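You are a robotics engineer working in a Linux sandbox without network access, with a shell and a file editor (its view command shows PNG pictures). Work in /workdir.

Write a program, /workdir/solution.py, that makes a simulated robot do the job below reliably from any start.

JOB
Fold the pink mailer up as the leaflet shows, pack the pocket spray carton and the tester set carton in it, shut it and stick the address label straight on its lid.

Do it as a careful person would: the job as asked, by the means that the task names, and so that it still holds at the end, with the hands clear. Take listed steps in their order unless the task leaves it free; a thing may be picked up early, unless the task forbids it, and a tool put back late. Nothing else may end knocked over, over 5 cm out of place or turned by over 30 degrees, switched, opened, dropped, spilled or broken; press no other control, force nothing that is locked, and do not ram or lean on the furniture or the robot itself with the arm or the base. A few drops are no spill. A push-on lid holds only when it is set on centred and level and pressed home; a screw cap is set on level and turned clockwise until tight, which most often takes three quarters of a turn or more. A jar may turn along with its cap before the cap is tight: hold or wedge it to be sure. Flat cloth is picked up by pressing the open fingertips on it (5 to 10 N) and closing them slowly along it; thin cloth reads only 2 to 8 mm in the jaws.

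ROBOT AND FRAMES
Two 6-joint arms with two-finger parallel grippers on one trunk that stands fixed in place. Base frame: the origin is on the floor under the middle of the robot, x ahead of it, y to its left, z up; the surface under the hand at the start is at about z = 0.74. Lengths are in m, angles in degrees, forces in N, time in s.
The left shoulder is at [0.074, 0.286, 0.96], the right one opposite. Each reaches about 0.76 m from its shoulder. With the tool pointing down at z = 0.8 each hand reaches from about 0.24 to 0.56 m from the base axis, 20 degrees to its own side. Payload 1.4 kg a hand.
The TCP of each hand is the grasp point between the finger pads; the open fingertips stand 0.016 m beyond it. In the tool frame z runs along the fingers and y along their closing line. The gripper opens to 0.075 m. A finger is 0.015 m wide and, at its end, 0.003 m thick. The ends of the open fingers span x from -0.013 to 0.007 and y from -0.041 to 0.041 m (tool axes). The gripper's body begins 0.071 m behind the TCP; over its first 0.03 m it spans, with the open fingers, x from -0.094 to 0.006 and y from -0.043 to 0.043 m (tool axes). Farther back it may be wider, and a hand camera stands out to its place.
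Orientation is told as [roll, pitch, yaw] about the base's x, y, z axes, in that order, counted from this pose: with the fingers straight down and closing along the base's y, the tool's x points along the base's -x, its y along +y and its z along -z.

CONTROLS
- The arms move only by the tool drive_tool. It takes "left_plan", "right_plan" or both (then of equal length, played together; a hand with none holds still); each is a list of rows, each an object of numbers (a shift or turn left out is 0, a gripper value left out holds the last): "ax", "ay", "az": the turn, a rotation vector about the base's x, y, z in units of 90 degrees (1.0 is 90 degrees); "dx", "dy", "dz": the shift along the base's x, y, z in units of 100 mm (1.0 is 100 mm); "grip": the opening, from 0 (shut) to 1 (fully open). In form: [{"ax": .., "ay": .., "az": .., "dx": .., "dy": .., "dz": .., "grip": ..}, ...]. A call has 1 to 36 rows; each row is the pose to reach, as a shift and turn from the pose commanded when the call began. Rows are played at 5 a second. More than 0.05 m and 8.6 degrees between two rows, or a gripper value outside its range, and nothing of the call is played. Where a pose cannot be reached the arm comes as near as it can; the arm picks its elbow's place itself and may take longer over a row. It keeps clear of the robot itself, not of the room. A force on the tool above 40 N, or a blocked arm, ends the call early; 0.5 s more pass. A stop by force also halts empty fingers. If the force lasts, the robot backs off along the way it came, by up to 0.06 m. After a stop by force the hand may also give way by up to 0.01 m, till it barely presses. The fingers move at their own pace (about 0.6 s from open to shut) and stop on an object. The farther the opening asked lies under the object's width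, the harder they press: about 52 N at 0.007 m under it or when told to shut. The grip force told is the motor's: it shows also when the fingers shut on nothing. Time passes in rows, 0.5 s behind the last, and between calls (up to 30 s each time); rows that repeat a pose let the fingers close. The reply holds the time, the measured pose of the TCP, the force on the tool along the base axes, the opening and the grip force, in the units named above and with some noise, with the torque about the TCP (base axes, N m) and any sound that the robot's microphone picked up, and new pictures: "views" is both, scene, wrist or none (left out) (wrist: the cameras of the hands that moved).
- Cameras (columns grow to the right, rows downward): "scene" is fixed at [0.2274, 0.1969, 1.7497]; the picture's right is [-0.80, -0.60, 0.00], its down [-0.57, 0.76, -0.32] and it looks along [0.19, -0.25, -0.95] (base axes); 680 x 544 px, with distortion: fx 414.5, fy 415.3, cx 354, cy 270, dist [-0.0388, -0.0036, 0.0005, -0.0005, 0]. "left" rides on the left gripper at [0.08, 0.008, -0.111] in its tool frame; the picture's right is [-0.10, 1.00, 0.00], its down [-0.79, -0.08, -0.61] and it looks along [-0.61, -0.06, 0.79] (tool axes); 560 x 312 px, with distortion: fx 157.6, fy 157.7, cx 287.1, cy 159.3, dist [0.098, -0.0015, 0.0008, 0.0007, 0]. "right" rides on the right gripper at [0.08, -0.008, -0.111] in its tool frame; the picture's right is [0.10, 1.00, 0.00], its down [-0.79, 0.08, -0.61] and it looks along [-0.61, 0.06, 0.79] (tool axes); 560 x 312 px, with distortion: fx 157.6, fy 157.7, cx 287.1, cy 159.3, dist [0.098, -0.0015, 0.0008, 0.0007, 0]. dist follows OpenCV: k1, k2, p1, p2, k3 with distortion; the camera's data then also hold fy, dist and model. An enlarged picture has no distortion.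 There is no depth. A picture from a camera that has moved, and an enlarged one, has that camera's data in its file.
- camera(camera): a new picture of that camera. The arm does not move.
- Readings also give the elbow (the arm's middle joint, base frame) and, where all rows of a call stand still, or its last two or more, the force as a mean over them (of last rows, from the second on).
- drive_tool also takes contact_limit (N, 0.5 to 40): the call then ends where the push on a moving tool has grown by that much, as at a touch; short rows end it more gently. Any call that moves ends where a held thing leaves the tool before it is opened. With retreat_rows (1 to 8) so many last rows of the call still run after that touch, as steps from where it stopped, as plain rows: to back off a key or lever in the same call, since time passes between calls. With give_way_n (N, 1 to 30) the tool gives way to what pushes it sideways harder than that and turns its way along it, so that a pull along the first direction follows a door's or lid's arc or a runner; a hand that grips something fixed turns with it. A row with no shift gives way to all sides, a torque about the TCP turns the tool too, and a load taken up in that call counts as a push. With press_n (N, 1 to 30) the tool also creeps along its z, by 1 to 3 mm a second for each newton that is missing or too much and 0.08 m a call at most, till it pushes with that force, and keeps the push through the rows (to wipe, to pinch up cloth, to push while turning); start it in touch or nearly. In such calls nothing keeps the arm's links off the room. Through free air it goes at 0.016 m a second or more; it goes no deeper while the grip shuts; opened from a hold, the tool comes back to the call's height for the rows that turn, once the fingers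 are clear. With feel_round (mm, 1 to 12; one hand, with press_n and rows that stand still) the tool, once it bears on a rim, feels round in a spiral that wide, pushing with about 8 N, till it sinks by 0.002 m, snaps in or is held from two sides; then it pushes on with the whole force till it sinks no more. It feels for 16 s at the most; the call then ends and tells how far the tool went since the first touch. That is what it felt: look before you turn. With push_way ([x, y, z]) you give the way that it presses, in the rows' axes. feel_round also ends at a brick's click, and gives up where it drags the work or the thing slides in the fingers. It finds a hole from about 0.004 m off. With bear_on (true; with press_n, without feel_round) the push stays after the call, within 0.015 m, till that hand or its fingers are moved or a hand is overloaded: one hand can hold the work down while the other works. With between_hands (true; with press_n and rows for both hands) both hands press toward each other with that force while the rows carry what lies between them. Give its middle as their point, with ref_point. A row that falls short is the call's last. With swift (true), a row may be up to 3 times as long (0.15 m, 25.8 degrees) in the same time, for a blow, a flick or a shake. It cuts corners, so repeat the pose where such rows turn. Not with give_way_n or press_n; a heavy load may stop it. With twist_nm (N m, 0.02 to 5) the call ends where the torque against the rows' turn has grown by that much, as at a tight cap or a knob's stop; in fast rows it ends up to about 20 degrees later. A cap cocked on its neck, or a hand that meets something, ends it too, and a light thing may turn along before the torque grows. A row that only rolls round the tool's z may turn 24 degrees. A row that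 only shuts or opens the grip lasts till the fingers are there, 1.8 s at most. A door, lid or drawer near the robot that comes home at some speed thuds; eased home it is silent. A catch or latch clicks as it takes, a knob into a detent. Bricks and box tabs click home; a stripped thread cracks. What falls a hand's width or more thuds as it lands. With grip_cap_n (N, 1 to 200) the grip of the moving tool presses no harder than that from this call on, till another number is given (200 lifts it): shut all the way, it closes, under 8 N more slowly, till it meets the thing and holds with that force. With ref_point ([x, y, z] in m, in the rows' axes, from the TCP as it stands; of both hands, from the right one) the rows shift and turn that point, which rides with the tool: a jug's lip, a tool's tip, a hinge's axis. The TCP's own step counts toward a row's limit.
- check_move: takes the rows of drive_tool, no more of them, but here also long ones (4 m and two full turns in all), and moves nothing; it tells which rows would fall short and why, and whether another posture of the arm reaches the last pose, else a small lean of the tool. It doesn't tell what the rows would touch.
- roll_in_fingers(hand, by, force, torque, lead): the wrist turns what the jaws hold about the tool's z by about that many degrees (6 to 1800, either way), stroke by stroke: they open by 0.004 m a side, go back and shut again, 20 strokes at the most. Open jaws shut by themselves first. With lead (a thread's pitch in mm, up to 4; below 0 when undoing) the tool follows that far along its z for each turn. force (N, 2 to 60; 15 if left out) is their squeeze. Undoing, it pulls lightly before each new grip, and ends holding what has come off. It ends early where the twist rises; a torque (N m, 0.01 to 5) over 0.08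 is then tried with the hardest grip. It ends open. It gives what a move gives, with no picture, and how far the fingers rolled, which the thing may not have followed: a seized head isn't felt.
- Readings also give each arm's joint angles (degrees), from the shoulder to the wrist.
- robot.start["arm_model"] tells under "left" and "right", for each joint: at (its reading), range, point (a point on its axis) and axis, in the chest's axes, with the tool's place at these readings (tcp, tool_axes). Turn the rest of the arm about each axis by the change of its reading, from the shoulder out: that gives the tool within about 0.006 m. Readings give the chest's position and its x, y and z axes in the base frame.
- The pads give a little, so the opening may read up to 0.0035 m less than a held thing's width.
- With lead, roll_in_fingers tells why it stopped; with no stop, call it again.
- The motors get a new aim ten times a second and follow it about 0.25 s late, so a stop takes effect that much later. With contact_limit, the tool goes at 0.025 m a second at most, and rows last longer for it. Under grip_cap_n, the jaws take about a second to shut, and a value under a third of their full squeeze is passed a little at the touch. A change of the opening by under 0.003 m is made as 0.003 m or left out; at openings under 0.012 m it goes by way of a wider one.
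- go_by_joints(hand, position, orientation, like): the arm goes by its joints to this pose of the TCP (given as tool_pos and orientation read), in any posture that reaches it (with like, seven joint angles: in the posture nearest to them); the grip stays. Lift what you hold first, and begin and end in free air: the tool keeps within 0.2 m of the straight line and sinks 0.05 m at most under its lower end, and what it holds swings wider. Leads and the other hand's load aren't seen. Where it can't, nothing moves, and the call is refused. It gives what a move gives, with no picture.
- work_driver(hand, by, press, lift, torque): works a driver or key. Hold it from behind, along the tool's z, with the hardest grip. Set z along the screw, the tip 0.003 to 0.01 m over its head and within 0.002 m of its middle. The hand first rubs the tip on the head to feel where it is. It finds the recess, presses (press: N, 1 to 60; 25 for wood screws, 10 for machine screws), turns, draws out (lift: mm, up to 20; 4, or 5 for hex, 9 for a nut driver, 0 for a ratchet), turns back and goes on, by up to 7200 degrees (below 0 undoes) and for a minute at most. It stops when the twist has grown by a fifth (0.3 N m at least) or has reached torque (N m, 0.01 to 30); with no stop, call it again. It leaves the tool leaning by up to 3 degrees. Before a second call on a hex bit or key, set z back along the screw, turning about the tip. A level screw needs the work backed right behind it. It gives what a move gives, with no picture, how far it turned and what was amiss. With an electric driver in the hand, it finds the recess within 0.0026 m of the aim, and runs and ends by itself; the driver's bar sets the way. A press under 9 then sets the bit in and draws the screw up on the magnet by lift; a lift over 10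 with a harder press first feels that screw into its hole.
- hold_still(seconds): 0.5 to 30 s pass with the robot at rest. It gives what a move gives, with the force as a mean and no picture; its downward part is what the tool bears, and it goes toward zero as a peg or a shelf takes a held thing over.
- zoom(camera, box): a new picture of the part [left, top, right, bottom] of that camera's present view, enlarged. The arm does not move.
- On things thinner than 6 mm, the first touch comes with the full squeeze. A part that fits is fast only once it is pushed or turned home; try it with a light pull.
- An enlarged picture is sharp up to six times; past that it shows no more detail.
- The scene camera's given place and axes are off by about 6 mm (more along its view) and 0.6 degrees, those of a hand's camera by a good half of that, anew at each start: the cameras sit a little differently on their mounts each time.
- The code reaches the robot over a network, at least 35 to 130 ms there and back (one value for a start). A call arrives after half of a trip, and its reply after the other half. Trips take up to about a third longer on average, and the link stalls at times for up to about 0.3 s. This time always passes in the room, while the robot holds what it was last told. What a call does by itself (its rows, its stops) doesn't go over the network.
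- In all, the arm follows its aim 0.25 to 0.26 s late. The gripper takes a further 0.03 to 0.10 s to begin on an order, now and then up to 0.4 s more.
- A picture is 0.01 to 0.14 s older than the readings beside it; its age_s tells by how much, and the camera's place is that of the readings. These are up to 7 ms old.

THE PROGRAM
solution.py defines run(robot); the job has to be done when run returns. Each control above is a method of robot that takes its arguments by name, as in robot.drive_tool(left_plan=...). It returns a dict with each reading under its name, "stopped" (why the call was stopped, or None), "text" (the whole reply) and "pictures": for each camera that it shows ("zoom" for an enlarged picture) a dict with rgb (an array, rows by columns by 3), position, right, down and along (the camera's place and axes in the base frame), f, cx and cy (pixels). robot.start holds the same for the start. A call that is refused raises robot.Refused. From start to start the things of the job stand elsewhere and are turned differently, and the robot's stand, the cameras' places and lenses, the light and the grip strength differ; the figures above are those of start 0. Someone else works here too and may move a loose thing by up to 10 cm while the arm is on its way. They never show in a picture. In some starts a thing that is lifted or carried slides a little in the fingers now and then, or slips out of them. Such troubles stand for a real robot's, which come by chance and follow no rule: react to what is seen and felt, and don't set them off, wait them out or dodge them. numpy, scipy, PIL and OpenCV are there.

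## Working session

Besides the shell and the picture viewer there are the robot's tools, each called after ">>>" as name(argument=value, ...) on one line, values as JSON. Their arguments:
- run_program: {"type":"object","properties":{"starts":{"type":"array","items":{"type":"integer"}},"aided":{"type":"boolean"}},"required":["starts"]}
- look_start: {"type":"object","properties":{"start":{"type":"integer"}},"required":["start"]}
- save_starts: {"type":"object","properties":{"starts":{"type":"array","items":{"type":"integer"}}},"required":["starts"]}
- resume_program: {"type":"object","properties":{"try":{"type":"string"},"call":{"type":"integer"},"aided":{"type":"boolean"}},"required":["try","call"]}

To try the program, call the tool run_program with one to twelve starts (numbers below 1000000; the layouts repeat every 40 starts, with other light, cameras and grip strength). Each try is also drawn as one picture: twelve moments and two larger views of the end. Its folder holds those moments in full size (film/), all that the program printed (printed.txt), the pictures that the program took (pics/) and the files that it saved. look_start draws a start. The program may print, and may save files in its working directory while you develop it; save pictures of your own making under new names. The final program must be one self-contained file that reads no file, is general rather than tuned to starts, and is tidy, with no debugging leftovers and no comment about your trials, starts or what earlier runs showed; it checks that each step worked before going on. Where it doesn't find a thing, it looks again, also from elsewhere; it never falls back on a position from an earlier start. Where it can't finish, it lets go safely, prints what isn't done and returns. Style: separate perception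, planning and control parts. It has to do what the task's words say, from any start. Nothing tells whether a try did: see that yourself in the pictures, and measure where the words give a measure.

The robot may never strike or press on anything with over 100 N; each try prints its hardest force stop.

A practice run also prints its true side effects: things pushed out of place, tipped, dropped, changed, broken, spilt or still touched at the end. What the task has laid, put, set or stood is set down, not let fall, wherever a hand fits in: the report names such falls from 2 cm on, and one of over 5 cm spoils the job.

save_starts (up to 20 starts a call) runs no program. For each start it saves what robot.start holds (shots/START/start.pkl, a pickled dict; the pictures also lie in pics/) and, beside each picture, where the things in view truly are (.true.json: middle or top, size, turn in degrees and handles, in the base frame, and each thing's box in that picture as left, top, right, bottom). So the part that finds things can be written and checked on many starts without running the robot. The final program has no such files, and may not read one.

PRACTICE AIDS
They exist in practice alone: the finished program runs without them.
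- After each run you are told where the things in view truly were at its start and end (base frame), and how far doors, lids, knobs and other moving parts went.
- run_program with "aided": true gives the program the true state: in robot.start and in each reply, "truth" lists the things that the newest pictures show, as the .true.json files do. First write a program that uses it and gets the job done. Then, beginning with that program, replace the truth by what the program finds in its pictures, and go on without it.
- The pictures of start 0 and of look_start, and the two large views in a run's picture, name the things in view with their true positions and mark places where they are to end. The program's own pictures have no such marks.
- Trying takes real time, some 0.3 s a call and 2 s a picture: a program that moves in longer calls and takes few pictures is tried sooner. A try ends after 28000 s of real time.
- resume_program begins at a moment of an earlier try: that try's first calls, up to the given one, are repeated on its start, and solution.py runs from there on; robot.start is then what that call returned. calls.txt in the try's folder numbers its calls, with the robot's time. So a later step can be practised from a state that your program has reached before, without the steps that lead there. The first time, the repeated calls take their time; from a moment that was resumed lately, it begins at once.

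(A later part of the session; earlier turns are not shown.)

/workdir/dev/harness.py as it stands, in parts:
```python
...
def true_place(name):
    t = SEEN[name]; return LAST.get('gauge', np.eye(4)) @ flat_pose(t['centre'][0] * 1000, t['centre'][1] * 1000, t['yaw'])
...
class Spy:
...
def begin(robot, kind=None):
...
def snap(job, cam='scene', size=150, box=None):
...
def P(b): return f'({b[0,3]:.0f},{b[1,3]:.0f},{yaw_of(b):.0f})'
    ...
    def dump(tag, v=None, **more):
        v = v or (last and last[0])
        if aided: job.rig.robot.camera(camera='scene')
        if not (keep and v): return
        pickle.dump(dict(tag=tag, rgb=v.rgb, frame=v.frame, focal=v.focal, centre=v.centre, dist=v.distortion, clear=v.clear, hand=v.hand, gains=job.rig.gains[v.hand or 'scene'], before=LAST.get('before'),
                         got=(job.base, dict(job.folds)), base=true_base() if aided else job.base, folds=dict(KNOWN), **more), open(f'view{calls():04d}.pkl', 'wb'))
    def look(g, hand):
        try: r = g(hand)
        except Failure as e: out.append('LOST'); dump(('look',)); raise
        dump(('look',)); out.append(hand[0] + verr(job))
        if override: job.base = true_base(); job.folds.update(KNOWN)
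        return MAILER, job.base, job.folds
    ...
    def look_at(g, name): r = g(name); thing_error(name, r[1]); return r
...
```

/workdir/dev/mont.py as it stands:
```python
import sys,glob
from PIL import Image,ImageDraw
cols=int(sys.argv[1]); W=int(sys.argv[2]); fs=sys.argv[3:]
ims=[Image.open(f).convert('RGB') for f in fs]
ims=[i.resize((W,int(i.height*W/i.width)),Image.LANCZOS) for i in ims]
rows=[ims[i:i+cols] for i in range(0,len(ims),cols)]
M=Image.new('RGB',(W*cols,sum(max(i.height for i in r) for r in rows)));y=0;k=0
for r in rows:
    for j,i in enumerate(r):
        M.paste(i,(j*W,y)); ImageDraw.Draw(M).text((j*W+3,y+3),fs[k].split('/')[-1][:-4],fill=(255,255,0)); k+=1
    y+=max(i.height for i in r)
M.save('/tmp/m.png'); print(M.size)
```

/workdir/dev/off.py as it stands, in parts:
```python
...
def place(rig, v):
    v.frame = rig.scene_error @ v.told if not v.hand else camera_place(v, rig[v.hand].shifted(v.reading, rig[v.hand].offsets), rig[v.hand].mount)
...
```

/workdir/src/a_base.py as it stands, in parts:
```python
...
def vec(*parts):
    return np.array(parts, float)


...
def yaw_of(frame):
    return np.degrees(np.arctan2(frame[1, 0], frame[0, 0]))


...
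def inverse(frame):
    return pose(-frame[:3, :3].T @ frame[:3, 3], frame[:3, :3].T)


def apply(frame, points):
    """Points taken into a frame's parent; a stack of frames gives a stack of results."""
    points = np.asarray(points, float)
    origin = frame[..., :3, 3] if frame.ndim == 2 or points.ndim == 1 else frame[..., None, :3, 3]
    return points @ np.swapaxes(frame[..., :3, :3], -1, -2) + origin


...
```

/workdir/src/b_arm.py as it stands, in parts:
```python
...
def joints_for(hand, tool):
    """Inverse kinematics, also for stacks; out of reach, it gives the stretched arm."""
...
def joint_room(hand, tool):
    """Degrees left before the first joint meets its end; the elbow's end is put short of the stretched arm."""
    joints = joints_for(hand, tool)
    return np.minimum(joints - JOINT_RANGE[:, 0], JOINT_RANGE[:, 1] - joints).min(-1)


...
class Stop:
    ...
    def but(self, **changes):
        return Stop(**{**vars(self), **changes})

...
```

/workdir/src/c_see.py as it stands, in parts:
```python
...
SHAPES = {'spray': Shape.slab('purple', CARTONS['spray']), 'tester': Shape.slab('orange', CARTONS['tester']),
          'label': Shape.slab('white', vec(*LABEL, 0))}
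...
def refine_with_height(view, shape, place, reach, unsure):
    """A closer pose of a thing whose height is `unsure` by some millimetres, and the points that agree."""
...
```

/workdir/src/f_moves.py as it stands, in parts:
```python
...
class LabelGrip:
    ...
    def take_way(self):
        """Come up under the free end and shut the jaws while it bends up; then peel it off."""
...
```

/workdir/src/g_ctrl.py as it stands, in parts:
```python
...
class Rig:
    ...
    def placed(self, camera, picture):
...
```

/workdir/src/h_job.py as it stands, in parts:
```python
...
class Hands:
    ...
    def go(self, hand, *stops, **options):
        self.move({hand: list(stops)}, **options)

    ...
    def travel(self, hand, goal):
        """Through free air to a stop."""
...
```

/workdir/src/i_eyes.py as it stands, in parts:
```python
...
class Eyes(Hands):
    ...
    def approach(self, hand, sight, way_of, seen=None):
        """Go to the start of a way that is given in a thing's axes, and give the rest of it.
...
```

```bash
cd /workdir && ls runs/213_start230/pics | grep png | tail -34 | tr '\n' ' '; echo; ls runs/213_start233/pics | grep png | tail -22| tr '\n' ' '; echo; cat dev/mk.py; sed -n 1,200p dev/harness.py 2>/dev/null | head -150; ls dev
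```

```text
514_scene.png 517_left.png 531_left.png 532_scene.png 537_right.png 538_scene.png 541_right.png 544_right.png 545_scene.png 548_right.png 551_right.png 553_right.png 554_zoom.png 561_right.png 562_scene.png 565_right.png 568_right.png 569_scene.png 572_right.png 575_right.png 578_right.png 582_right.png 584_zoom.png 589_right.png 592_right.png 599_right.png 600_zoom.png 607_right.png 610_right.png 616_right.png 621_left.png 622_right.png 623_scene.png 624_zoom.png 
519_scene.png 522_left.png 536_left.png 537_scene.png 542_right.png 543_scene.png 546_right.png 549_right.png 551_right.png 554_right.png 556_zoom.png 561_right.png 564_right.png 571_right.png 572_zoom.png 579_right.png 582_right.png 588_right.png 593_left.png 594_right.png 595_scene.png 596_zoom.png 
"""mk.py experiment.py [run/state]: build a practice solution.py"""
import sys, glob, pickle, base64
src = ''.join(open(f).read() for f in sorted(glob.glob('/workdir/src/*.py')))
src += open('/workdir/dev/harness.py').read()
if len(sys.argv) > 2:
    raw = open(f'/workdir/runs/{sys.argv[2]}.pkl', 'rb').read(); print('resume at call', pickle.loads(raw)['call'])
    src += f'import base64\nSTATE = pickle.loads(base64.b64decode({base64.b64encode(raw)!r}))\n'
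else: src += 'STATE = None\n'
src += open(sys.argv[1]).read()
compile(src, 'solution.py', 'exec'); open('/workdir/solution.py', 'w').write(src)


import pickle, time, sys
np.set_printoptions(precision=1, suppress=True, linewidth=220)
OUT = []; LAST = {}; KNOWN = {}; SEEN = {}; OPT = dict(split=(), quiet=False)
NAMES = {'pink mailer ' + k: v for k, v in {'front wall': 'front', 'back wall': 'back', 'lid': 'lid', 'tuck flap': 'tuck', **{f'{s} {a}': b + m for s, m in (('left', '-'), ('right', '+')) for a, b in (('front ear', 'front ear'), ('back ear', 'back ear'), ('outer wall', 'outer'), ('wall top', 'top'), ('inner wall', 'inner'), ('lid wing', 'wing'))}}.items()}
SHORT = {'front': 'F', 'back': 'B', 'lid': 'L', 'tuck': 'T', **{a + m: b + m for m in '+-' for a, b in (('front ear', 'fe'), ('back ear', 'be'), ('outer', 'o'), ('top', 't'), ('inner', 'i'), ('wing', 'w'))}}
def log(line, show=False):
    open('log.txt', 'a').write(line + '\n')
    if show or OPT.get('verbose'): print(line)
def note(*a):
    print(*[round(float(x), 2) if isinstance(x, (float, np.floating)) else x for x in a])
def absorb(t):
    if t is None: return
    LAST['truth'] = t = t['things'] if isinstance(t, dict) else t
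    SEEN.update({x['name']: x for x in t}); KNOWN.update({NAMES[x['name']]: x['now'] for x in t if x['name'] in NAMES})
def angles(every=False):
    was = LAST.setdefault('shown', {}); o = []
    for k, v in sorted(KNOWN.items()):
        if abs(v - was.get(k, 0)) >= 1.5 or (every and abs(v) > 1.5): o.append(f'{SHORT[k]}={v:.0f}'); was[k] = v
    return ' '.join(o)
def true_place(name):
    t = SEEN[name]; return LAST.get('gauge', np.eye(4)) @ flat_pose(t['centre'][0] * 1000, t['centre'][1] * 1000, t['yaw'])
def true_base(): return true_place('pink mailer')
class Spy:
    def __init__(s, robot): s.robot = robot; s.start = robot.start; s.Refused = robot.Refused; s.n = 0; absorb(robot.start.get('truth'))
    def __getattr__(s, name):
        def call(**kw):
            r = getattr(s.robot, name)(**kw); s.n += 1
            absorb(r.get('truth') or None)
            if 'time_s' in r: LAST['t'] = r['time_s']
            ex = [l for l in r['text'].split('\n') if l and not l.startswith(('left_', 'right_', 'chest', 'time_s', 'left joints', 'right joints', 'truth', 'stops so far'))]
            if r.get('stopped'): OUT.append(f'!!STOP@{s.n + (STATE["call"] if STATE else 0)}(' + r['stopped'][:70] + ')')
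            elif name == 'check_move':
                if 'short' in r['text']: OUT.append('check(' + r['text'][r['text'].find('(') + 1:][:40] + f' {missed_by(r["text"])})'); open('checks.txt', 'a').write(r['text'] + '\n')
            elif ex and name not in ('camera', 'zoom'): OUT.append('!(' + ';'.join(e.replace('out of reach, approached as far as the arm can', 'short')[:70] for e in ex) + ')')
            return r
        return call
def st(job, tag, *hands):
    aided = LAST.get('truth') is not None
    if aided: [job.rig.robot.camera(camera=c) for c in (*hands[:1], 'scene')]
    base = np.eye(4) if job.base is None else job.base; inv = inverse(base); out = ''
    def I(v): return '[' + ' '.join(str(int(round(x))) for x in v) + ']'
    for h in hands:
        a = job.rig[h]; out += f' {h[0]}{I(apply(inv, a.tip))} lag{I(inv[:3,:3] @ a.lag)} F{I(inv[:3,:3] @ a.load)} g{a.gap:.0f}'
    if aided and 'pink mailer' in SEEN and job.base is not None:
        m = SEEN['pink mailer']; out += f' box{I(apply(inv, true_base()[:3, 3] + UP * (m["centre"][2] * 1000 - 741)))}y{wrap(yaw_of(true_base()) - yaw_of(base)):.0f}' + (f't{m["tilt"]}' if m['tilt'] else '')
    print(f'{tag}:{out} {angles()}')
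def save(job, name):
    r = job.rig
    d = dict(arms={h: dict(sag=r[h].sag, offsets=r[h].offsets, mount=r[h].mount, command=r[h].command, aim=(r[h].aim.tool, r[h].aim.gap, r[h].aim.push)) for h in HANDS},
             known=KNOWN, seen=SEEN, scene_error=r.scene_error, scene_place=r.scene_place, call=r.robot.n + (STATE['call'] if STATE else 0),
             heard='click' * ('click' in r.heard), gains=r.gains, table=job.table and vars(job.table),
             job={k: v for k, v in job.__dict__.items() if k not in ('rig', 'survey', 'scene', 'table', 'overviews', 'label_grip', 'dbg') and not callable(v)})
    if job.label_grip: g = job.label_grip; d['grip'] = (g.slope, g.askew, g.flip)
    pickle.dump(d, open(name + '.pkl', 'wb')); log(f"[{name} {d['call']}]")
def trace(job, *names):
    """print the state after these methods; ways of steps named in OPT['split'] stop by stop"""
    for name in names:
        def wrapped(*a, _f=getattr(job, name), _n=name, **k):
            hands = [h for h in a[:1] if isinstance(h, str) and h in HANDS]
            if _n == 'let_go' and a[0] not in job.holds: return
            try: return _f(*a, **k)
            finally: st(job, ' '.join([_n] + [x for x in a[1:] if isinstance(x, str)]), *hands)
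        setattr(job, name, wrapped)
def slowly(job, hand, way, marks=None, tag=''):
    job.travel(hand, way[0].placed(job.base))
    for k, s in enumerate(way[1:], 1):
        job.play(hand, [s])
        if (marks is None and s.rest) or (marks and k in marks) or k == len(way) - 1: st(job, f'{tag}{k}', hand)
def begin(robot, kind=None):
    spy = Spy(robot)
    if STATE:
        spy.start = dict(spy.hold_still(seconds=0.5)); spy.start['pictures'] = {'scene': spy.camera(camera='scene')['pictures']['scene']}
    job = (kind or globals().get('Job', Eyes))(spy)
    if STATE:
        for h in HANDS: job.rig[h].__dict__.update(STATE['arms'][h]); job.rig[h].aim = Stop(*job.rig[h].aim)
        job.rig.scene_error = STATE['scene_error']; job.rig.gains = STATE['gains']; job.rig.heard = STATE.get('heard', ''); job.__dict__.update(STATE['job']); job.overviews = []
        if 'grip' in STATE: job.label_grip = LabelGrip(*STATE['grip'])
        if STATE['table']: job.table = Table.__new__(Table); job.table.__dict__.update(STATE['table'])
        KNOWN.update(STATE.get('known', {})); SEEN.update(STATE.get('seen', {}))
        LAST['gauge'] = getattr(job, 'gauge', np.eye(4)); angles()
    job.scene = job.rig.placed('scene', spy.start['pictures']['scene']); job.overviews = job.overviews or [job.scene]
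    return job
SNAPS = []
def snap(job, cam='scene', size=150, box=None):
    if cam == 'scene': v = job.rig.view('scene', job.scene.box_round(apply(job.base, [(a * size, b * size, c) for a in (-1, 1) for b in (-1, 1) for c in (0, 100)])))
    else: v = job.rig.view(cam, box)
    h = 270; SNAPS.append(cv2.resize(v.rgb, (v.rgb.shape[1] * h // v.rgb.shape[0], h), interpolation=cv2.INTER_AREA))
    rows, row = [], []
    for im in SNAPS:
        if sum(i.shape[1] for i in row) + im.shape[1] > 1100: rows.append(row); row = []
        row.append(im)
    rows = [np.hstack(r) for r in rows + [row]]; w = max(r.shape[1] for r in rows)
    cv2.imwrite('snaps.png', np.vstack([np.pad(r, ((0, 0), (0, w - r.shape[1]), (0, 0))) for r in rows])[..., ::-1])
    return v
def set_gauge(job):
    job.rig.view('scene'); LAST['gauge'] = np.eye(4); job.gauge = LAST['gauge'] = job.base @ inverse(true_base())
TRUE_NAMES = dict(spray='pocket spray carton', tester='tester set carton', label='address label')
def cheat(job):
    job.rig.view('scene'); job.base = true_base(); job.folds.update(KNOWN)
def errors(job):
    for k, n in TRUE_NAMES.items():
        if k in job.places and n in SEEN: t = true_place(n); print(k, job.places[k][:2, 3], 'err', (job.places[k] - t)[:2, 3], round(wrap(yaw_of(job.places[k]) - yaw_of(t), 180 + 180 * (k == 'label'))), end='; ')
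    print()

def P(b): return f'({b[0,3]:.0f},{b[1,3]:.0f},{yaw_of(b):.0f})'
def verr(job, names=()):
    if LAST.get('truth') is None or 'pink mailer' not in SEEN: return ''
    e = inverse(true_base()) @ job.base
    return f'<{e[0,3]:.0f},{e[1,3]:.0f},{yaw_of(e):.0f}' + ''.join(f' {SHORT[k]}{v:.0f}/{KNOWN[k]:.0f}' for k, v in job.folds.items() if k in KNOWN and (k in names or abs(v - KNOWN[k]) > (14 if k[:3] in ('top', 'inn') else 8))) + '>'
def watch(job, override=False, keep=True):
    """log vision errors and step results; optionally put the truth in its place"""
    aided = LAST.get('truth') is not None; last = []; out = OUT; G = globals()
    def calls(): return job.rig.robot.n + (STATE['call'] if STATE else 0)
    def flush(show=False):
        o = []
        for x in out:
            x = x.replace("the arm would meet the robot's bo", 'BO').replace('the arm would meet the other arm', 'OTHER')
            key = re.sub(r'row \d+', '', x)[:22]
            if not (o and x[:1] in 'c!' and key == o[-1][0]): o.append((key, x))
        log(' '.join(x for _, x in o), show); out.clear()
    def wrap_method(name, f): g = getattr(job, name); setattr(job, name, lambda *a, **k: f(g, *a, **k))
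    def mview(g, *a, **k):
        v = g(*a, **k); last[:] = [v]; LAST['before'] = (job.base, dict(job.folds)); return v
    def dump(tag, v=None, **more):
        v = v or (last and last[0])
        if aided: job.rig.robot.camera(camera='scene')
        if not (keep and v): return
        pickle.dump(dict(tag=tag, rgb=v.rgb, frame=v.frame, focal=v.focal, centre=v.centre, dist=v.distortion, clear=v.clear, hand=v.hand, gains=job.rig.gains[v.hand or 'scene'], before=LAST.get('before'),
                         got=(job.base, dict(job.folds)), base=true_base() if aided else job.base, folds=dict(KNOWN), **more), open(f'view{calls():04d}.pkl', 'wb'))
    def look(g, hand):
        try: r = g(hand)
        except Failure as e: out.append('LOST'); dump(('look',)); raise
        dump(('look',)); out.append(hand[0] + verr(job))
        if override: job.base = true_base(); job.folds.update(KNOWN)
        return MAILER, job.base, job.folds
    def measure(g, hand, creases, angles, *a):
        g(hand, creases, angles, *a); dump(('measure', creases, angles)); out.append('m' + (verr(job, creases[:1]) or f'{job.folds[creases[0]]:.0f}'))
        if override: job.base = true_base(); job.folds.update(KNOWN)
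    def thing_error(name, place):
        if aided and TRUE_NAMES[name] in SEEN:
            e = inverse(true_place(TRUE_NAMES[name])) @ place; out.append(f'{name[:2]}<{e[0,3]:.0f},{e[1,3]:.0f},{wrap(yaw_of(e), 180):.0f}>')
    def look_at(g, name): r = g(name); thing_error(name, r[1]); return r
    def look_at_lid(g): r = g(); thing_error('label', r[1]); out.append('on' + P(inverse(job.base) @ r[1])); return r
    def find_things(g):
        g()
        for n in SHAPES: thing_error(n, job.places[n])
    def stand_clear(g):
        if sys.exc_info()[0] is Failure:
dry.py
e1.py
e2.py
ed.py
ends.py
env.py
harness.py
hv.py
inside.py
lay.py
lg.py
lib0.py
mk.py
mont.py
off.py
rect.py
state.py
vb.py
vb2.py
vb3.py
vb4.py
x1.py
x2.py
x3.py
x4.py
x5.py
x6.py
x7.py
```

```bash
cd /workdir && R=runs/213_start230/pics; Q=runs/213_start233/pics; python dev/mont.py 3 560 $R/548_right.png $R/551_right.png $R/553_right.png $R/575_right.png $R/578_right.png $R/582_right.png $Q/546_right.png $Q/549_right.png $Q/551_right.png; cat $R/551_right.json | head -c 600; ls $R | grep true | head
```

```text
(1680, 936)
{"position": [0.4532, -0.3362, 0.9777], "right": [-0.7557, 0.4157, -0.506], "down": [0.1527, 0.8633, 0.4811], "along": [0.6369, 0.2863, -0.7159], "f": 157.6, "cx": 287.1, "cy": 159.3, "fy": 157.7, "dist": [0.098, -0.0015, 0.0008, 0.0007, 0], "model": "radial", "age_s": 0.102}
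```

View /tmp/m.png

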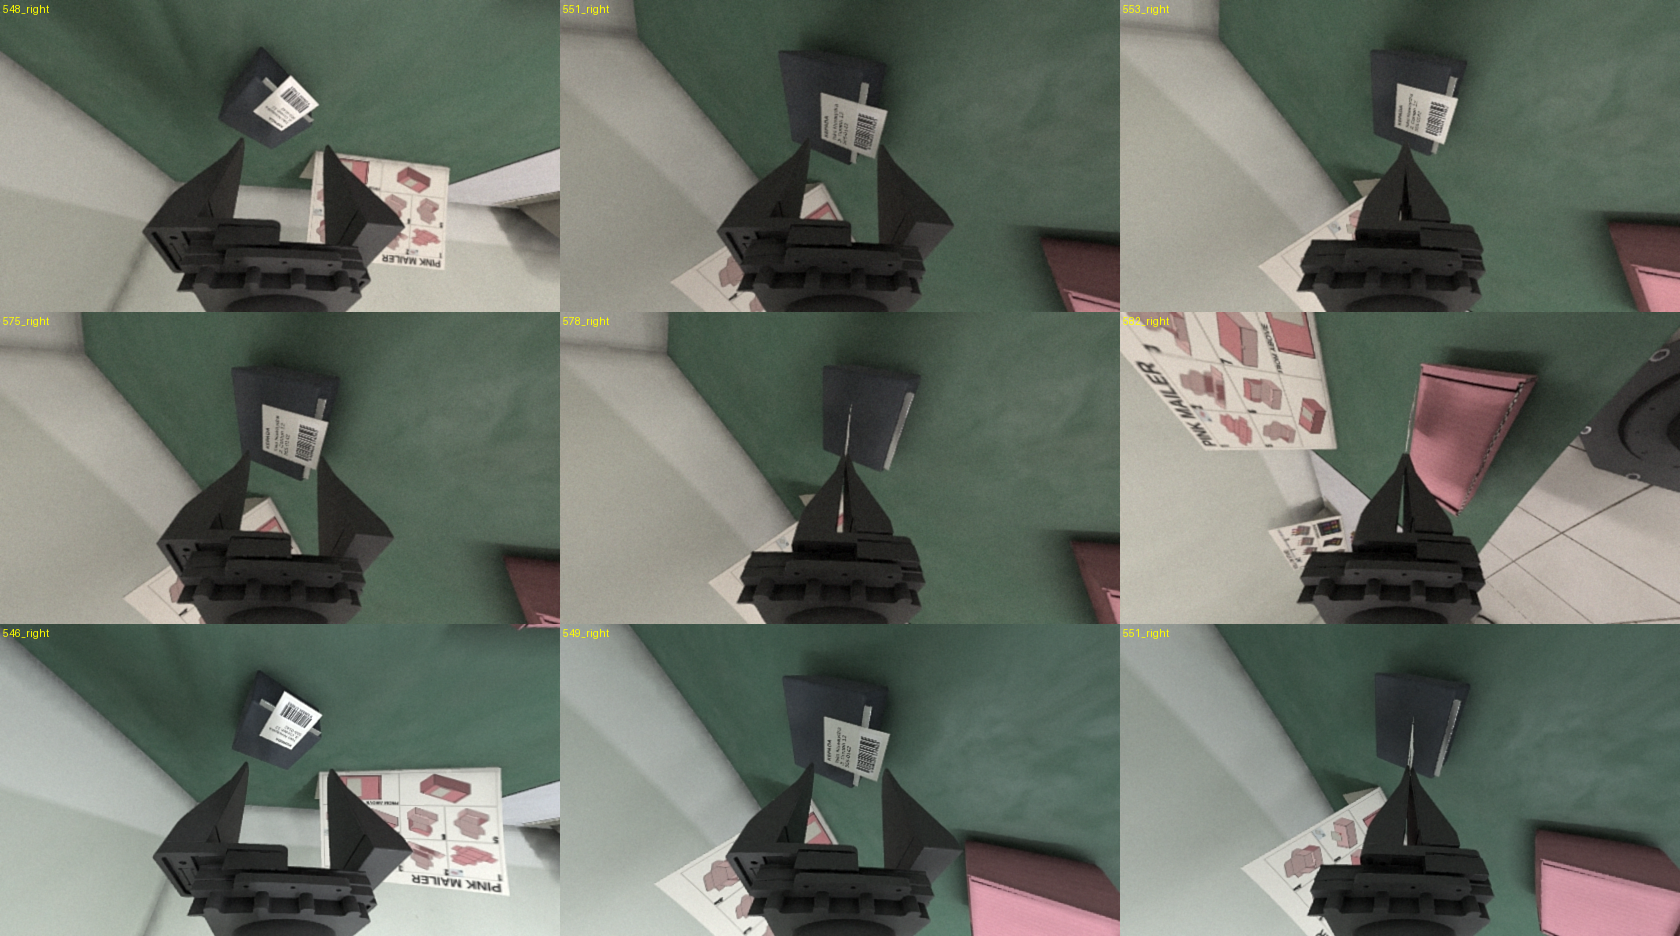

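```bash
cd /workdir && sed -n 150,230p dev/harness.py; grep -n "^LABEL\b\|^FEEDER\|^BITE\|^HOVER\|LABEL =" src/*.py; grep -n "def touch" -A 8 src/*.py; grep -n "def plan_look" -A 22 src/*.py
cat > dev/x4.py <<'E'
def I(v): return '[' + ' '.join(f'{x:.1f}' for x in v) + ']'
def run(robot):
    job = begin(robot); OPT['verbose'] = True
    arm = job.rig['right']; shape = SHAPES['label']; g = job.label_grip
    print('grip', g.slope, g.askew, g.flip, 'offsets', arm.offsets, 'mount', arm.mount)
    job.look('right')
    job.look_at('label'); place = job.places['label']; print('far', P(place), place[2, 3], 'sag', arm.sag, 'joints', joints_for('right', arm.reading), 'true', P(true_place('label')), SEEN['address label'])
    way = g.take_way()
    job.travel('right', way[0].placed(place))
    print('lag', I(arm.lag), 'sag', arm.sag, 'joints', joints_for('right', arm.reading))
    def fits(tag):
        view = job.rig.view('right')
        pickle.dump((view, place), open(f'v_{tag}.pkl', 'wb')) if 0 else None
        for reach, unsure in ((14, 4), (25, 8)):
            c, n = refine_with_height(view, shape, place, reach, unsure); e = inverse(place) @ c; print(tag, reach, I(e[:3, 3]), round(yaw_of(e), 1), n)
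        c, n = refine_with_height(view, shape, c, 10, 8); e = inverse(place) @ c; print(tag, 'again', I(e[:3, 3]), round(yaw_of(e), 1), n)
        return c
    c = fits('a')
    for k, s in enumerate(way[1:], 1):
        job.go('right', s.placed(c))
        print(k, 'tip', I(apply(inverse(c), arm.tip)), 'lag', I(c[:3, :3].T @ arm.lag), 'gap', round(arm.gap), 'room', round(float(joint_room('right', arm.reading)), 1))
        if k == 1: fits('b')
        if k in (1, 2, 3, 4, 5, 8): snap(job, 'right', box=(200, 30, 380, 200))
    job.rig.view('scene'); t = SEEN['address label']; print(t)
    print('label centre in tool', I(apply(inverse(arm.tool), apply(LAST['gauge'], vec(*t['centre']) * 1000))))
E
python dev/mk.py dev/x4.py 213_start230/s22
```

```text
        if sys.exc_info()[0] is Failure:
            out.append(f'CLEAR@{calls()}({sys.exc_info()[1]})')
            if OPT.get('snap_fail', True) and len(SNAPS) < 12 and job.base is not None: snap(job)
        g()
    def insist(g, step, *a, **k):
        def logged(*a):
            tag = ' '.join([step.__name__] + [x[0] if x in HANDS else x for x in a if isinstance(x, str)])
            try: r = step(*a)
            except Failure as e:
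                out.insert(0, f'FAIL {tag}: {e}'); out.append(angles()); flush(True)
                if OPT.get('stop'): snap(job); raise SystemExit
                raise
            if step.__name__ == 'calibrate' and aided: set_gauge(job)
            out.insert(0, tag + (P(job.base) if step.__name__ in ('lay_out_blank', 'bring') else '')); out.append(angles()); flush(); return r
        return g(logged, *a, **k)
    for n, f in dict(mailer_view=mview, look=look, measure=measure, look_at=look_at, look_at_lid=look_at_lid, find_things=find_things, insist=insist, stand_clear=stand_clear).items(): wrap_method(n, f)
    moved = G['was_moved']
    def was_moved(views, shape, base, folds={}):
        r = moved(views, shape, base, folds)
        if r: out.append('MOVED'); dump(('moved', shape.colour), views[0], place=base)
        return r and not override
    G['was_moved'] = was_moved
    return out
def verdict(job):
    if LAST.get('truth') is None: return
    for c in ('left', 'right', 'scene'): job.rig.robot.camera(camera=c)
    inv = inverse(true_base()); o = f't={LAST["t"]:.0f} ' + ' '.join(f'{SHORT[k]}{v:.0f}' for k, v in sorted(KNOWN.items()) if abs(v - 90) > 4 and k[:4] != 'wing')
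    for k, n in TRUE_NAMES.items():
        if n in SEEN: o += f' {k[:2]}{P(inv @ true_place(n))}z{SEEN[n]["centre"][2] * 1000 - 740:.0f}'
    log('END ' + o, True)
PHASES = ['get_ready', 'fold_walls', 'fold_sides', 'pack_cartons', 'shut', 'label']
def phases(job, last=99):
    """run the job from the saved step on, saving after each step, up to step `last`"""
    count = [0, 0]; job.done = getattr(job, 'done', 0); insist = job.insist
    def counted(step, *a, **k):
        if count[1]: return insist(step, *a, **k)
        count[0] += 1
        if count[0] <= job.done: return
        if count[0] > last: raise SystemExit
        if count[0] == job.done + 1 and count[0] > 16 and STATE and STATE['job']['done'] == job.done: job.folds = dict(keep)
        count[1] = 1
        try: insist(step, *a, **k)
        finally: count[1] = 0; job.done = count[0]
        if count[0] >= 3 and OPT.get('save', True): save(job, f's{count[0]}')
    job.insist = counted; keep = dict(job.folds)
    if job.done: job.find_things = lambda: None
    try:
        for p in PHASES: getattr(job, p)()
    except Failure as e: log(f'GAVE UP in step {count[0]}: {e}', True)
    except SystemExit: return
    job.stand_clear(); verdict(job)

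def _load(self):
    FR = vec(0.3, 0.5, 0.35, 0.25, 0.15, 0.08)
    torques = JOINT_STIFFNESS * np.radians(self.give)
    slopes = tip_slopes(self.hand, joints_for(self.hand, self.reading)) / FR
    return np.linalg.lstsq(slopes.T, torques / FR, rcond=None)[0]
Arm.load = property(_load)
_pt = plan_travel
def plan_travel(room, start, goal):
    paths = _pt(room, start, goal); ends = room.clearances(np.array([start, goal])).min(0); c = room.clearances(paths[0]).min(0)
    lack = np.minimum(ends, 8) - c; k = lack.argmax()
    if lack[k] > 6: OUT.append(f'LACK{room.hand[0]}{k}/{len(c)}:{c[k]:.0f}({ends[k]:.0f})')
    return paths
src/a_base.py:192:LABEL = vec(60, 80)
src/a_base.py:193:FEEDER = vec(120, 118, 75)
src/a_base.py:194:FEEDER_BEHIND_LABEL = 43.0
src/f_moves.py:363:BITE = 16.0
src/f_moves.py:364:HOVER = 16.0
src/f_moves.py:43:def touch(point, rotation, gap=0.0, across=0.0, **more):
src/f_moves.py-44-    return Stop(tip_at(point, rotation, across), gap, **more)
src/f_moves.py-45-
src/f_moves.py-46-
src/f_moves.py-47-def press_on(point, rotation, force):
src/f_moves.py-48-    """Come down gently on a point and push."""
src/f_moves.py-49-    down = touch(point, rotation, speed=LANDING)
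src/f_moves.py-50-    return [down.moved(UP * 14), down, down.but(push=UP * -force)]
src/f_moves.py-51-
src/f_places.py:247:def plan_look(room, target, inward, forward=10, yaw=0):
src/f_places.py-248-    """A pose from which the hand's camera has a point in view, as near the given lean as there is room."""
src/f_places.py-249-    options = [(abs(more) / 15 + abs(ahead) / 10 + abs(distance - 115) / 25,
src/f_places.py-250-                lean(room.hand, inward + more, forward + ahead, yaw), distance)
src/f_places.py-251-               for more in (0, -15, 15, -30) for ahead in (0, -10, 12, 24) for distance in (115, 85, 150, 200)]
src/f_places.py-252-    tools = np.array([tip_at(target - rotation[:, 2] * distance, rotation) for _, rotation, distance in options])
src/f_places.py-253-    costs = (shortfall(room.clearances(tools).min(1), 22, 4) + shortfall(joint_room(room.hand, tools), 10, 2)
src/f_places.py-254-             + [option[0] for option in options])
src/f_places.py-255-    return tools[costs.argmin()]
resume at call 499
```

>>> resume_program(try="213_start230", call=499, aided=true)

```text
start 230: the program crashed; ended at 951 s after 8 calls; force stops 0; side effects: none; picture: runs/214_start230/film.png
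truly, at the start (base frame, m): pink mailer middle [0.412, -0.054, 0.741], turned -71.0 degrees; pocket spray carton middle [0.57, 0.224, 0.749], turned -11.0 degrees; pink mailer inside top [0.415, -0.053, 0.742], turned -71.0 degrees; tester set carton middle [0.423, 0.218, 0.748], turned -119.0 degrees; address label middle [0.564, -0.316, 0.815], turned -128.0 degrees; pink mailer front wall middle [0.336, -0.08, 0.741], turned to 0.0 degrees (shut 90.0, open 0.0); pink mailer right front ear middle [0.371, -0.181, 0.741], turned to -0.0 degrees (shut 90.0, open 0.0); pink mailer right outer wall middle [0.449, -0.165, 0.741], turned to -0.0 degrees (shut 90.0, open 0.0); pink mailer right wall top middle [0.459, -0.195, 0.741], turned to -0.0 degrees (shut 90.0, open 0.0); pink mailer left front ear middle [0.303, 0.021, 0.741], turned to -0.0 degrees (shut 90.0, open 0.0); pink mailer right inner wall middle [0.469, -0.225, 0.741], turned to -0.0 degrees (shut 90.0, open 0.0); pink mailer left outer wall middle [0.374, 0.056, 0.741], turned to -0.0 degrees (shut 90.0, open 0.0); pink mailer right back ear middle [0.52, -0.13, 0.741], turned to 0.0 degrees (shut 90.0, open 0.0); pink mailer back wall middle [0.488, -0.029, 0.741], turned to -0.0 degrees (shut 90.0, open 0.0); pink mailer left wall top middle [0.364, 0.086, 0.741], turned to -0.0 degrees (shut 90.0, open 0.0); pink mailer left back ear middle [0.452, 0.072, 0.741], turned to 0.0 degrees (shut 90.0, open 0.0)
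truly, at the end (base frame, m): pink mailer middle [0.382, 0.007, 0.741], turned -89.0 degrees; pocket spray carton middle [0.399, 0.007, 0.751], turned -89.0 degrees; pink mailer inside top [0.386, 0.007, 0.742], turned -89.0 degrees; tester set carton middle [0.386, 0.005, 0.769], turned 91.0 degrees; address label middle [0.564, -0.316, 0.815], turned -128.0 degrees; label feeder middle [0.597, -0.343, 0.777], turned -128.0 degrees; pink mailer right wall top middle [0.383, -0.077, 0.799], turned to 95.6 degrees (shut 90.0, open 0.0); pink mailer right back ear middle [0.412, -0.077, 0.768], turned to 89.5 degrees (shut 90.0, open 0.0); pink mailer right outer wall middle [0.383, -0.08, 0.771], turned to 89.6 degrees (shut 90.0, open 0.0); pink mailer right inner wall middle [0.383, -0.074, 0.771], turned to 83.7 degrees (shut 90.0, open 0.0); pink mailer right lid wing middle [0.384, -0.066, 0.776], turned to 101.3 degrees (shut 90.0, open 0.0); pink mailer right front ear middle [0.354, -0.077, 0.769], turned to 89.4 degrees (shut 90.0, open 0.0); pink mailer back wall middle [0.433, 0.008, 0.771], turned to 91.2 degrees (shut 90.0, open 0.0); pink mailer lid middle [0.382, 0.007, 0.798], turned to 91.3 degrees (shut 90.0, open 0.0); pink mailer tuck flap middle [0.333, 0.007, 0.769], turned to 88.2 degrees (shut 90.0, open 0.0); pink mailer front wall middle [0.331, 0.007, 0.77], turned to 89.2 degrees (shut 90.0, open 0.0)
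truly, parts that move: pink mailer front wall turns from 90 (shut) to 0 (open) degrees: 0 at the start, 0 to 142.4 on the way, 89.2 at the end; pink mailer right front ear turns from 90 (shut) to 0 (open) degrees: -0 at the start, -12.8 to 139.7 on the way, 89.4 at the end; pink mailer right outer wall turns from 90 (shut) to 0 (open) degrees: -0 at the start, -0 to 90.3 on the way, 89.6 at the end; pink mailer right wall top turns from 90 (shut) to 0 (open) degrees: -0 at the start, -0 to 95.6 on the way, 95.6 at the end; pink mailer left front ear turns from 90 (shut) to 0 (open) degrees: -0 at the start, -12.8 to 144.4 on the way, 89.4 at the end; pink mailer right inner wall turns from 90 (shut) to 0 (open) degrees: -0 at the start, -0 to 109.3 on the way, 83.7 at the end; pink mailer left outer wall turns from 90 (shut) to 0 (open) degrees: -0 at the start, -0 to 90.4 on the way, 89.6 at the end; pink mailer right back ear turns from 90 (shut) to 0 (open) degrees: 0 at the start, -8 to 146.1 on the way, 89.5 at the end
grip 60 0 -1 offsets [-1.8  0.6 -0.6  0.9  0.1  2.5] mount [-0.3  2.   1.7 -0.2  0.7  0. ]
Traceback (most recent call last):
  File "solution.py", line 2967, in run
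    job.look_at('label'); place = job.places['label']; print('far', P(place), place[2, 3], 'sag', arm.sag, 'joints', joints_for('right', arm.reading), 'true', P(true_place('label')), SEEN['address label'])
                                                                                                                                                                 ~~~~~~~~~~^^^^^^^^^
  File "solution.py", line 2768, in true_place
    t = SEEN[name]; return LAST.get('gauge', np.eye(4)) @ flat_pose(t['centre'][0] * 1000, t['centre'][1] * 1000, t['yaw'])
        ~~~~^^^^^^
KeyError: 'label'
```

```bash
cd /workdir && sed -i "s/true_place('label')/true_place('address label')/" dev/x4.py && python dev/mk.py dev/x4.py 213_start230/s22
```

```text
resume at call 499
```

>>> resume_program(try="213_start230", call=499, aided=true)

```text
start 230: the program ran to its end; ended at 967 s after 27 calls; force stops 0; side effects: none; picture: runs/215_start230/film.png
truly, at the start (base frame, m): pink mailer middle [0.412, -0.054, 0.741], turned -71.0 degrees; pocket spray carton middle [0.57, 0.224, 0.749], turned -11.0 degrees; pink mailer inside top [0.415, -0.053, 0.742], turned -71.0 degrees; tester set carton middle [0.423, 0.218, 0.748], turned -119.0 degrees; address label middle [0.564, -0.316, 0.815], turned -128.0 degrees; pink mailer front wall middle [0.336, -0.08, 0.741], turned to 0.0 degrees (shut 90.0, open 0.0); pink mailer right front ear middle [0.371, -0.181, 0.741], turned to -0.0 degrees (shut 90.0, open 0.0); pink mailer right outer wall middle [0.449, -0.165, 0.741], turned to -0.0 degrees (shut 90.0, open 0.0); pink mailer right wall top middle [0.459, -0.195, 0.741], turned to -0.0 degrees (shut 90.0, open 0.0); pink mailer left front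 ear middle [0.303, 0.021, 0.741], turned to -0.0 degrees (shut 90.0, open 0.0); pink mailer right inner wall middle [0.469, -0.225, 0.741], turned to -0.0 degrees (shut 90.0, open 0.0); pink mailer left outer wall middle [0.374, 0.056, 0.741], turned to -0.0 degrees (shut 90.0, open 0.0); pink mailer right back ear middle [0.52, -0.13, 0.741], turned to 0.0 degrees (shut 90.0, open 0.0); pink mailer back wall middle [0.488, -0.029, 0.741], turned to -0.0 degrees (shut 90.0, open 0.0); pink mailer left wall top middle [0.364, 0.086, 0.741], turned to -0.0 degrees (shut 90.0, open 0.0); pink mailer left back ear middle [0.452, 0.072, 0.741], turned to 0.0 degrees (shut 90.0, open 0.0)
truly, at the end (base frame, m): address label middle [0.573, -0.33, 0.815], turned -132.0 degrees; label feeder middle [0.597, -0.343, 0.777], turned -128.0 degrees; pink mailer right wall top middle [0.383, -0.077, 0.799], turned to 95.6 degrees (shut 90.0, open 0.0); pink mailer right outer wall middle [0.383, -0.08, 0.771], turned to 89.6 degrees (shut 90.0, open 0.0); pink mailer right inner wall middle [0.383, -0.074, 0.771], turned to 83.7 degrees (shut 90.0, open 0.0); pink mailer right lid wing middle [0.384, -0.066, 0.776], turned to 101.3 degrees (shut 90.0, open 0.0); pink mailer back wall middle [0.433, 0.008, 0.771], turned to 91.2 degrees (shut 90.0, open 0.0); pink mailer lid middle [0.382, 0.007, 0.798], turned to 91.3 degrees (shut 90.0, open 0.0); pink mailer front wall middle [0.331, 0.007, 0.77], turned to 89.2 degrees (shut 90.0, open 0.0); pink mailer left lid wing middle [0.382, 0.082, 0.776], turned to 97.5 degrees (shut 90.0, open 0.0); pink mailer left wall top middle [0.381, 0.092, 0.8], turned to 83.6 degrees (shut 90.0, open 0.0)
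truly, parts that move: pink mailer front wall turns from 90 (shut) to 0 (open) degrees: 0 at the start, 0 to 89.2 on the way, 89.2 at the end; pink mailer right front ear turns from 90 (shut) to 0 (open) degrees: -0 at the start, -0 to -0 on the way, -0 at the end; pink mailer right outer wall turns from 90 (shut) to 0 (open) degrees: -0 at the start, -0 to 89.6 on the way, 89.6 at the end; pink mailer right wall top turns from 90 (shut) to 0 (open) degrees: -0 at the start, -0 to 95.6 on the way, 95.6 at the end; pink mailer left front ear turns from 90 (shut) to 0 (open) degrees: -0 at the start, -0 to -0 on the way, -0 at the end; pink mailer right inner wall turns from 90 (shut) to 0 (open) degrees: -0 at the start, -0 to 83.7 on the way, 83.7 at the end; pink mailer left outer wall turns from 90 (shut) to 0 (open) degrees: -0 at the start, -0 to 89.6 on the way, 89.6 at the end; pink mailer right back ear turns from 90 (shut) to 0 (open) degrees: 0 at the start, 0 to 0 on the way, 0 at the end
grip 60 0 -1 offsets [-1.8  0.6 -0.6  0.9  0.1  2.5] mount [-0.3  2.   1.7 -0.2  0.7  0. ]
far (560,-333,-129) 815.0 sag [-0.2  0.1  0.1 -0.1 -0.1  0.1] joints [-1.7 29.5 77.3 49.8 91.  -5.6] true (563,-326,-129) {'name': 'address label', 'centre': [0.564, -0.316, 0.815], 'size': [0.06, 0.08, 0.0], 'yaw': -128.0, 'tilt': 0, 'foot_top_z': [0.814, 0.816]}
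lag [-0.2 1.5 -0.7] sag [-0.1  0.1  0.2 -0.2 -0.1 -0. ] joints [ 11.   37.5  84.8  35.8  67.7 -47.5]
a 14 [-1.7 -0.9 1.3] -0.1 61
a 25 [-1.7 -0.8 1.2] -0.1 61
a again [-1.7 -0.8 1.3] -0.1 61
1 tip [1.5 -20.2 0.3] lag [-1.5 -0.1 -0.3] gap 64 room 48.9
b 14 [-2.1 -2.6 1.5] 0.1 47
b 25 [-2.1 -2.6 1.6] 0.0 47
b again [-2.1 -2.6 1.5] 0.1 47
2 tip [-0.2 -3.3 -0.2] lag [0.2 1.0 0.2] gap 64 room 44.8
3 tip [1.7 -17.3 -1.1] lag [-1.7 0.6 4.6] gap 26 room 47.4
4 tip [1.0 -18.7 2.1] lag [-1.0 -0.1 4.9] gap 12 room 47.7
5 tip [1.5 -19.3 5.5] lag [-1.5 0.3 4.5] gap 0 room 47.4
6 tip [1.3 -17.1 17.3] lag [-1.3 2.1 7.7] gap 0 room 45.5
7 tip [0.7 -9.2 43.2] lag [-0.7 1.2 6.8] gap 0 room 41.2
8 tip [0.2 -1.5 78.5] lag [-0.2 1.5 6.5] gap 0 room 34.2
{'name': 'address label', 'centre': [0.573, -0.33, 0.815], 'size': [0.06, 0.08, 0.0], 'yaw': -132.0, 'tilt': 0, 'foot_top_z': [0.815, 0.816]}
label centre in tool [-0.5 25.0 93.5]
```

View /workdir/runs/215_start230/snaps.png

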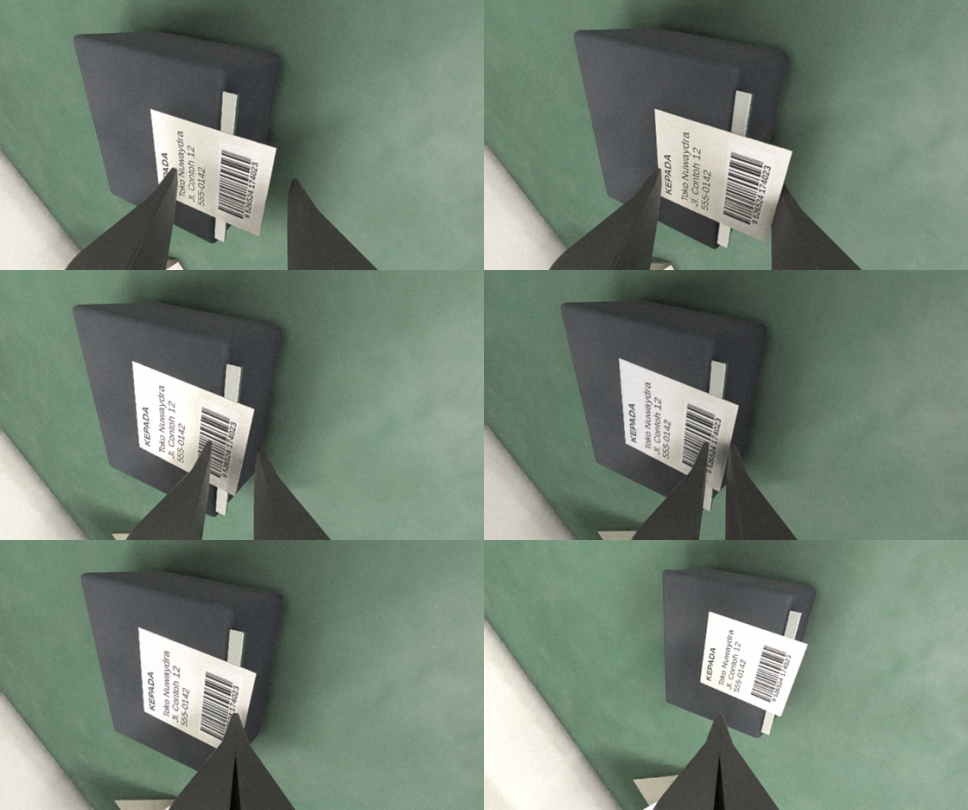

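```bash
cd /workdir && cat > dev/x4.py <<'E'
def I(v): return '[' + ' '.join(f'{x:.1f}' for x in v) + ']'
def run(robot):
    job = begin(robot); OPT['verbose'] = True
    arm = job.rig['right']; shape = SHAPES['label']; g = job.label_grip
    job.look('right')
    way = job.approach('right', lambda: job.look_at('label'), g.take_way)
    job.rig.view('right'); t0 = true_place('address label'); c = job.places['label']
    way[2] = way[2].but(speed=6); way[3] = way[3].but(speed=4)
    for k, s in enumerate(way, 1):
        job.go('right', s)
        if k in (2, 3, 4, 5, 6, 8): snap(job, 'right', box=(200, 30, 380, 200))
        t = SEEN['address label']; e = inverse(t0) @ true_place('address label')
        print(k, 'tip', I(apply(inverse(c), arm.tip)), 'lag', I(c[:3, :3].T @ arm.lag), 'gap', round(arm.gap), 'label', I(e[:2, 3]), round(t['centre'][2] * 1000 - 815), 'yaw', round(yaw_of(e)), 'tilt', t['tilt'], t['foot_top_z'])
    job.rig.view('scene'); t = SEEN['address label']
    print('label centre in tool', I(apply(inverse(arm.tool), apply(LAST['gauge'], vec(*t['centre']) * 1000) + (c - t0)[:3, 3] * (1, 1, 0))))
E
python dev/mk.py dev/x4.py 213_start230/s22
```

```text
resume at call 499
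```

>>> resume_program(try="213_start230", call=499, aided=true)

```text
start 230: the program ran to its end; ended at 978 s after 33 calls; force stops 0; side effects: order label is still touched; picture: runs/216_start230/film.png
truly, at the start (base frame, m): pink mailer middle [0.412, -0.054, 0.741], turned -71.0 degrees; pocket spray carton middle [0.57, 0.224, 0.749], turned -11.0 degrees; pink mailer inside top [0.415, -0.053, 0.742], turned -71.0 degrees; tester set carton middle [0.423, 0.218, 0.748], turned -119.0 degrees; address label middle [0.564, -0.316, 0.815], turned -128.0 degrees; pink mailer front wall middle [0.336, -0.08, 0.741], turned to 0.0 degrees (shut 90.0, open 0.0); pink mailer right front ear middle [0.371, -0.181, 0.741], turned to -0.0 degrees (shut 90.0, open 0.0); pink mailer right outer wall middle [0.449, -0.165, 0.741], turned to -0.0 degrees (shut 90.0, open 0.0); pink mailer right wall top middle [0.459, -0.195, 0.741], turned to -0.0 degrees (shut 90.0, open 0.0); pink mailer left front ear middle [0.303, 0.021, 0.741], turned to -0.0 degrees (shut 90.0, open 0.0); pink mailer right inner wall middle [0.469, -0.225, 0.741], turned to -0.0 degrees (shut 90.0, open 0.0); pink mailer left outer wall middle [0.374, 0.056, 0.741], turned to -0.0 degrees (shut 90.0, open 0.0); pink mailer right back ear middle [0.52, -0.13, 0.741], turned to 0.0 degrees (shut 90.0, open 0.0); pink mailer back wall middle [0.488, -0.029, 0.741], turned to -0.0 degrees (shut 90.0, open 0.0); pink mailer left wall top middle [0.364, 0.086, 0.741], turned to -0.0 degrees (shut 90.0, open 0.0); pink mailer left back ear middle [0.452, 0.072, 0.741], turned to 0.0 degrees (shut 90.0, open 0.0)
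truly, at the end (base frame, m): address label middle [0.57, -0.318, 0.877], turned -129.0 degrees; label feeder middle [0.597, -0.343, 0.777], turned -128.0 degrees; pink mailer right wall top middle [0.383, -0.077, 0.799], turned to 95.6 degrees (shut 90.0, open 0.0); pink mailer right outer wall middle [0.383, -0.08, 0.771], turned to 89.6 degrees (shut 90.0, open 0.0); pink mailer right inner wall middle [0.383, -0.074, 0.771], turned to 83.7 degrees (shut 90.0, open 0.0); pink mailer right lid wing middle [0.384, -0.066, 0.776], turned to 101.3 degrees (shut 90.0, open 0.0); pink mailer back wall middle [0.433, 0.008, 0.771], turned to 91.2 degrees (shut 90.0, open 0.0); pink mailer lid middle [0.382, 0.007, 0.798], turned to 91.3 degrees (shut 90.0, open 0.0); pink mailer front wall middle [0.331, 0.007, 0.77], turned to 89.2 degrees (shut 90.0, open 0.0); pink mailer left lid wing middle [0.382, 0.082, 0.776], turned to 97.5 degrees (shut 90.0, open 0.0)
truly, parts that move: pink mailer front wall turns from 90 (shut) to 0 (open) degrees: 0 at the start, 0 to 89.2 on the way, 89.2 at the end; pink mailer right front ear turns from 90 (shut) to 0 (open) degrees: -0 at the start, -0 to -0 on the way, -0 at the end; pink mailer right outer wall turns from 90 (shut) to 0 (open) degrees: -0 at the start, -0 to 89.6 on the way, 89.6 at the end; pink mailer right wall top turns from 90 (shut) to 0 (open) degrees: -0 at the start, -0 to 95.6 on the way, 95.6 at the end; pink mailer left front ear turns from 90 (shut) to 0 (open) degrees: -0 at the start, -0 to -0 on the way, -0 at the end; pink mailer right inner wall turns from 90 (shut) to 0 (open) degrees: -0 at the start, -0 to 83.7 on the way, 83.7 at the end; pink mailer left outer wall turns from 90 (shut) to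 0 (open) degrees: -0 at the start, -0 to 89.6 on the way, 89.6 at the end; pink mailer right back ear turns from 90 (shut) to 0 (open) degrees: 0 at the start, 0 to 0 on the way, 0 at the end
1 tip [-2.8 -21.3 2.9] lag [0.2 0.1 -1.0] gap 64 label [0.0 0.0] 0 yaw 0 tilt 0 [0.814, 0.816]
2 tip [-3.5 -3.9 1.8] lag [0.9 0.7 0.1] gap 64 label [0.0 0.0] 0 yaw 0 tilt 0 [0.814, 0.816]
3 tip [-1.8 -16.3 0.9] lag [-0.8 -1.4 4.5] gap 26 label [0.8 0.6] 6 yaw 0 tilt 3 [0.815, 0.828]
4 tip [-2.0 -19.2 5.6] lag [-0.6 -0.5 3.3] gap 12 label [1.1 3.4] 10 yaw -2 tilt 7 [0.815, 0.835]
5 tip [-1.7 -16.5 8.9] lag [-0.9 -3.4 3.0] gap 0 label [0.9 7.0] 13 yaw -1 tilt 6 [0.815, 0.841]
6 tip [0.3 -15.6 22.6] lag [-2.9 -0.3 4.3] gap 0 label [2.9 6.1] 20 yaw -1 tilt 28 [0.815, 0.855]
7 tip [-2.4 -10.6 45.5] lag [-0.2 1.7 6.4] gap 0 label [-1.8 2.4] 31 yaw -1 tilt 51 [0.815, 0.878]
8 tip [-1.9 -0.8 79.6] lag [-0.8 -0.0 7.3] gap 0 label [-2.1 6.0] 62 yaw -1 tilt 63 [0.841, 0.912]
label centre in tool [0.5 2.9 34.6]
```

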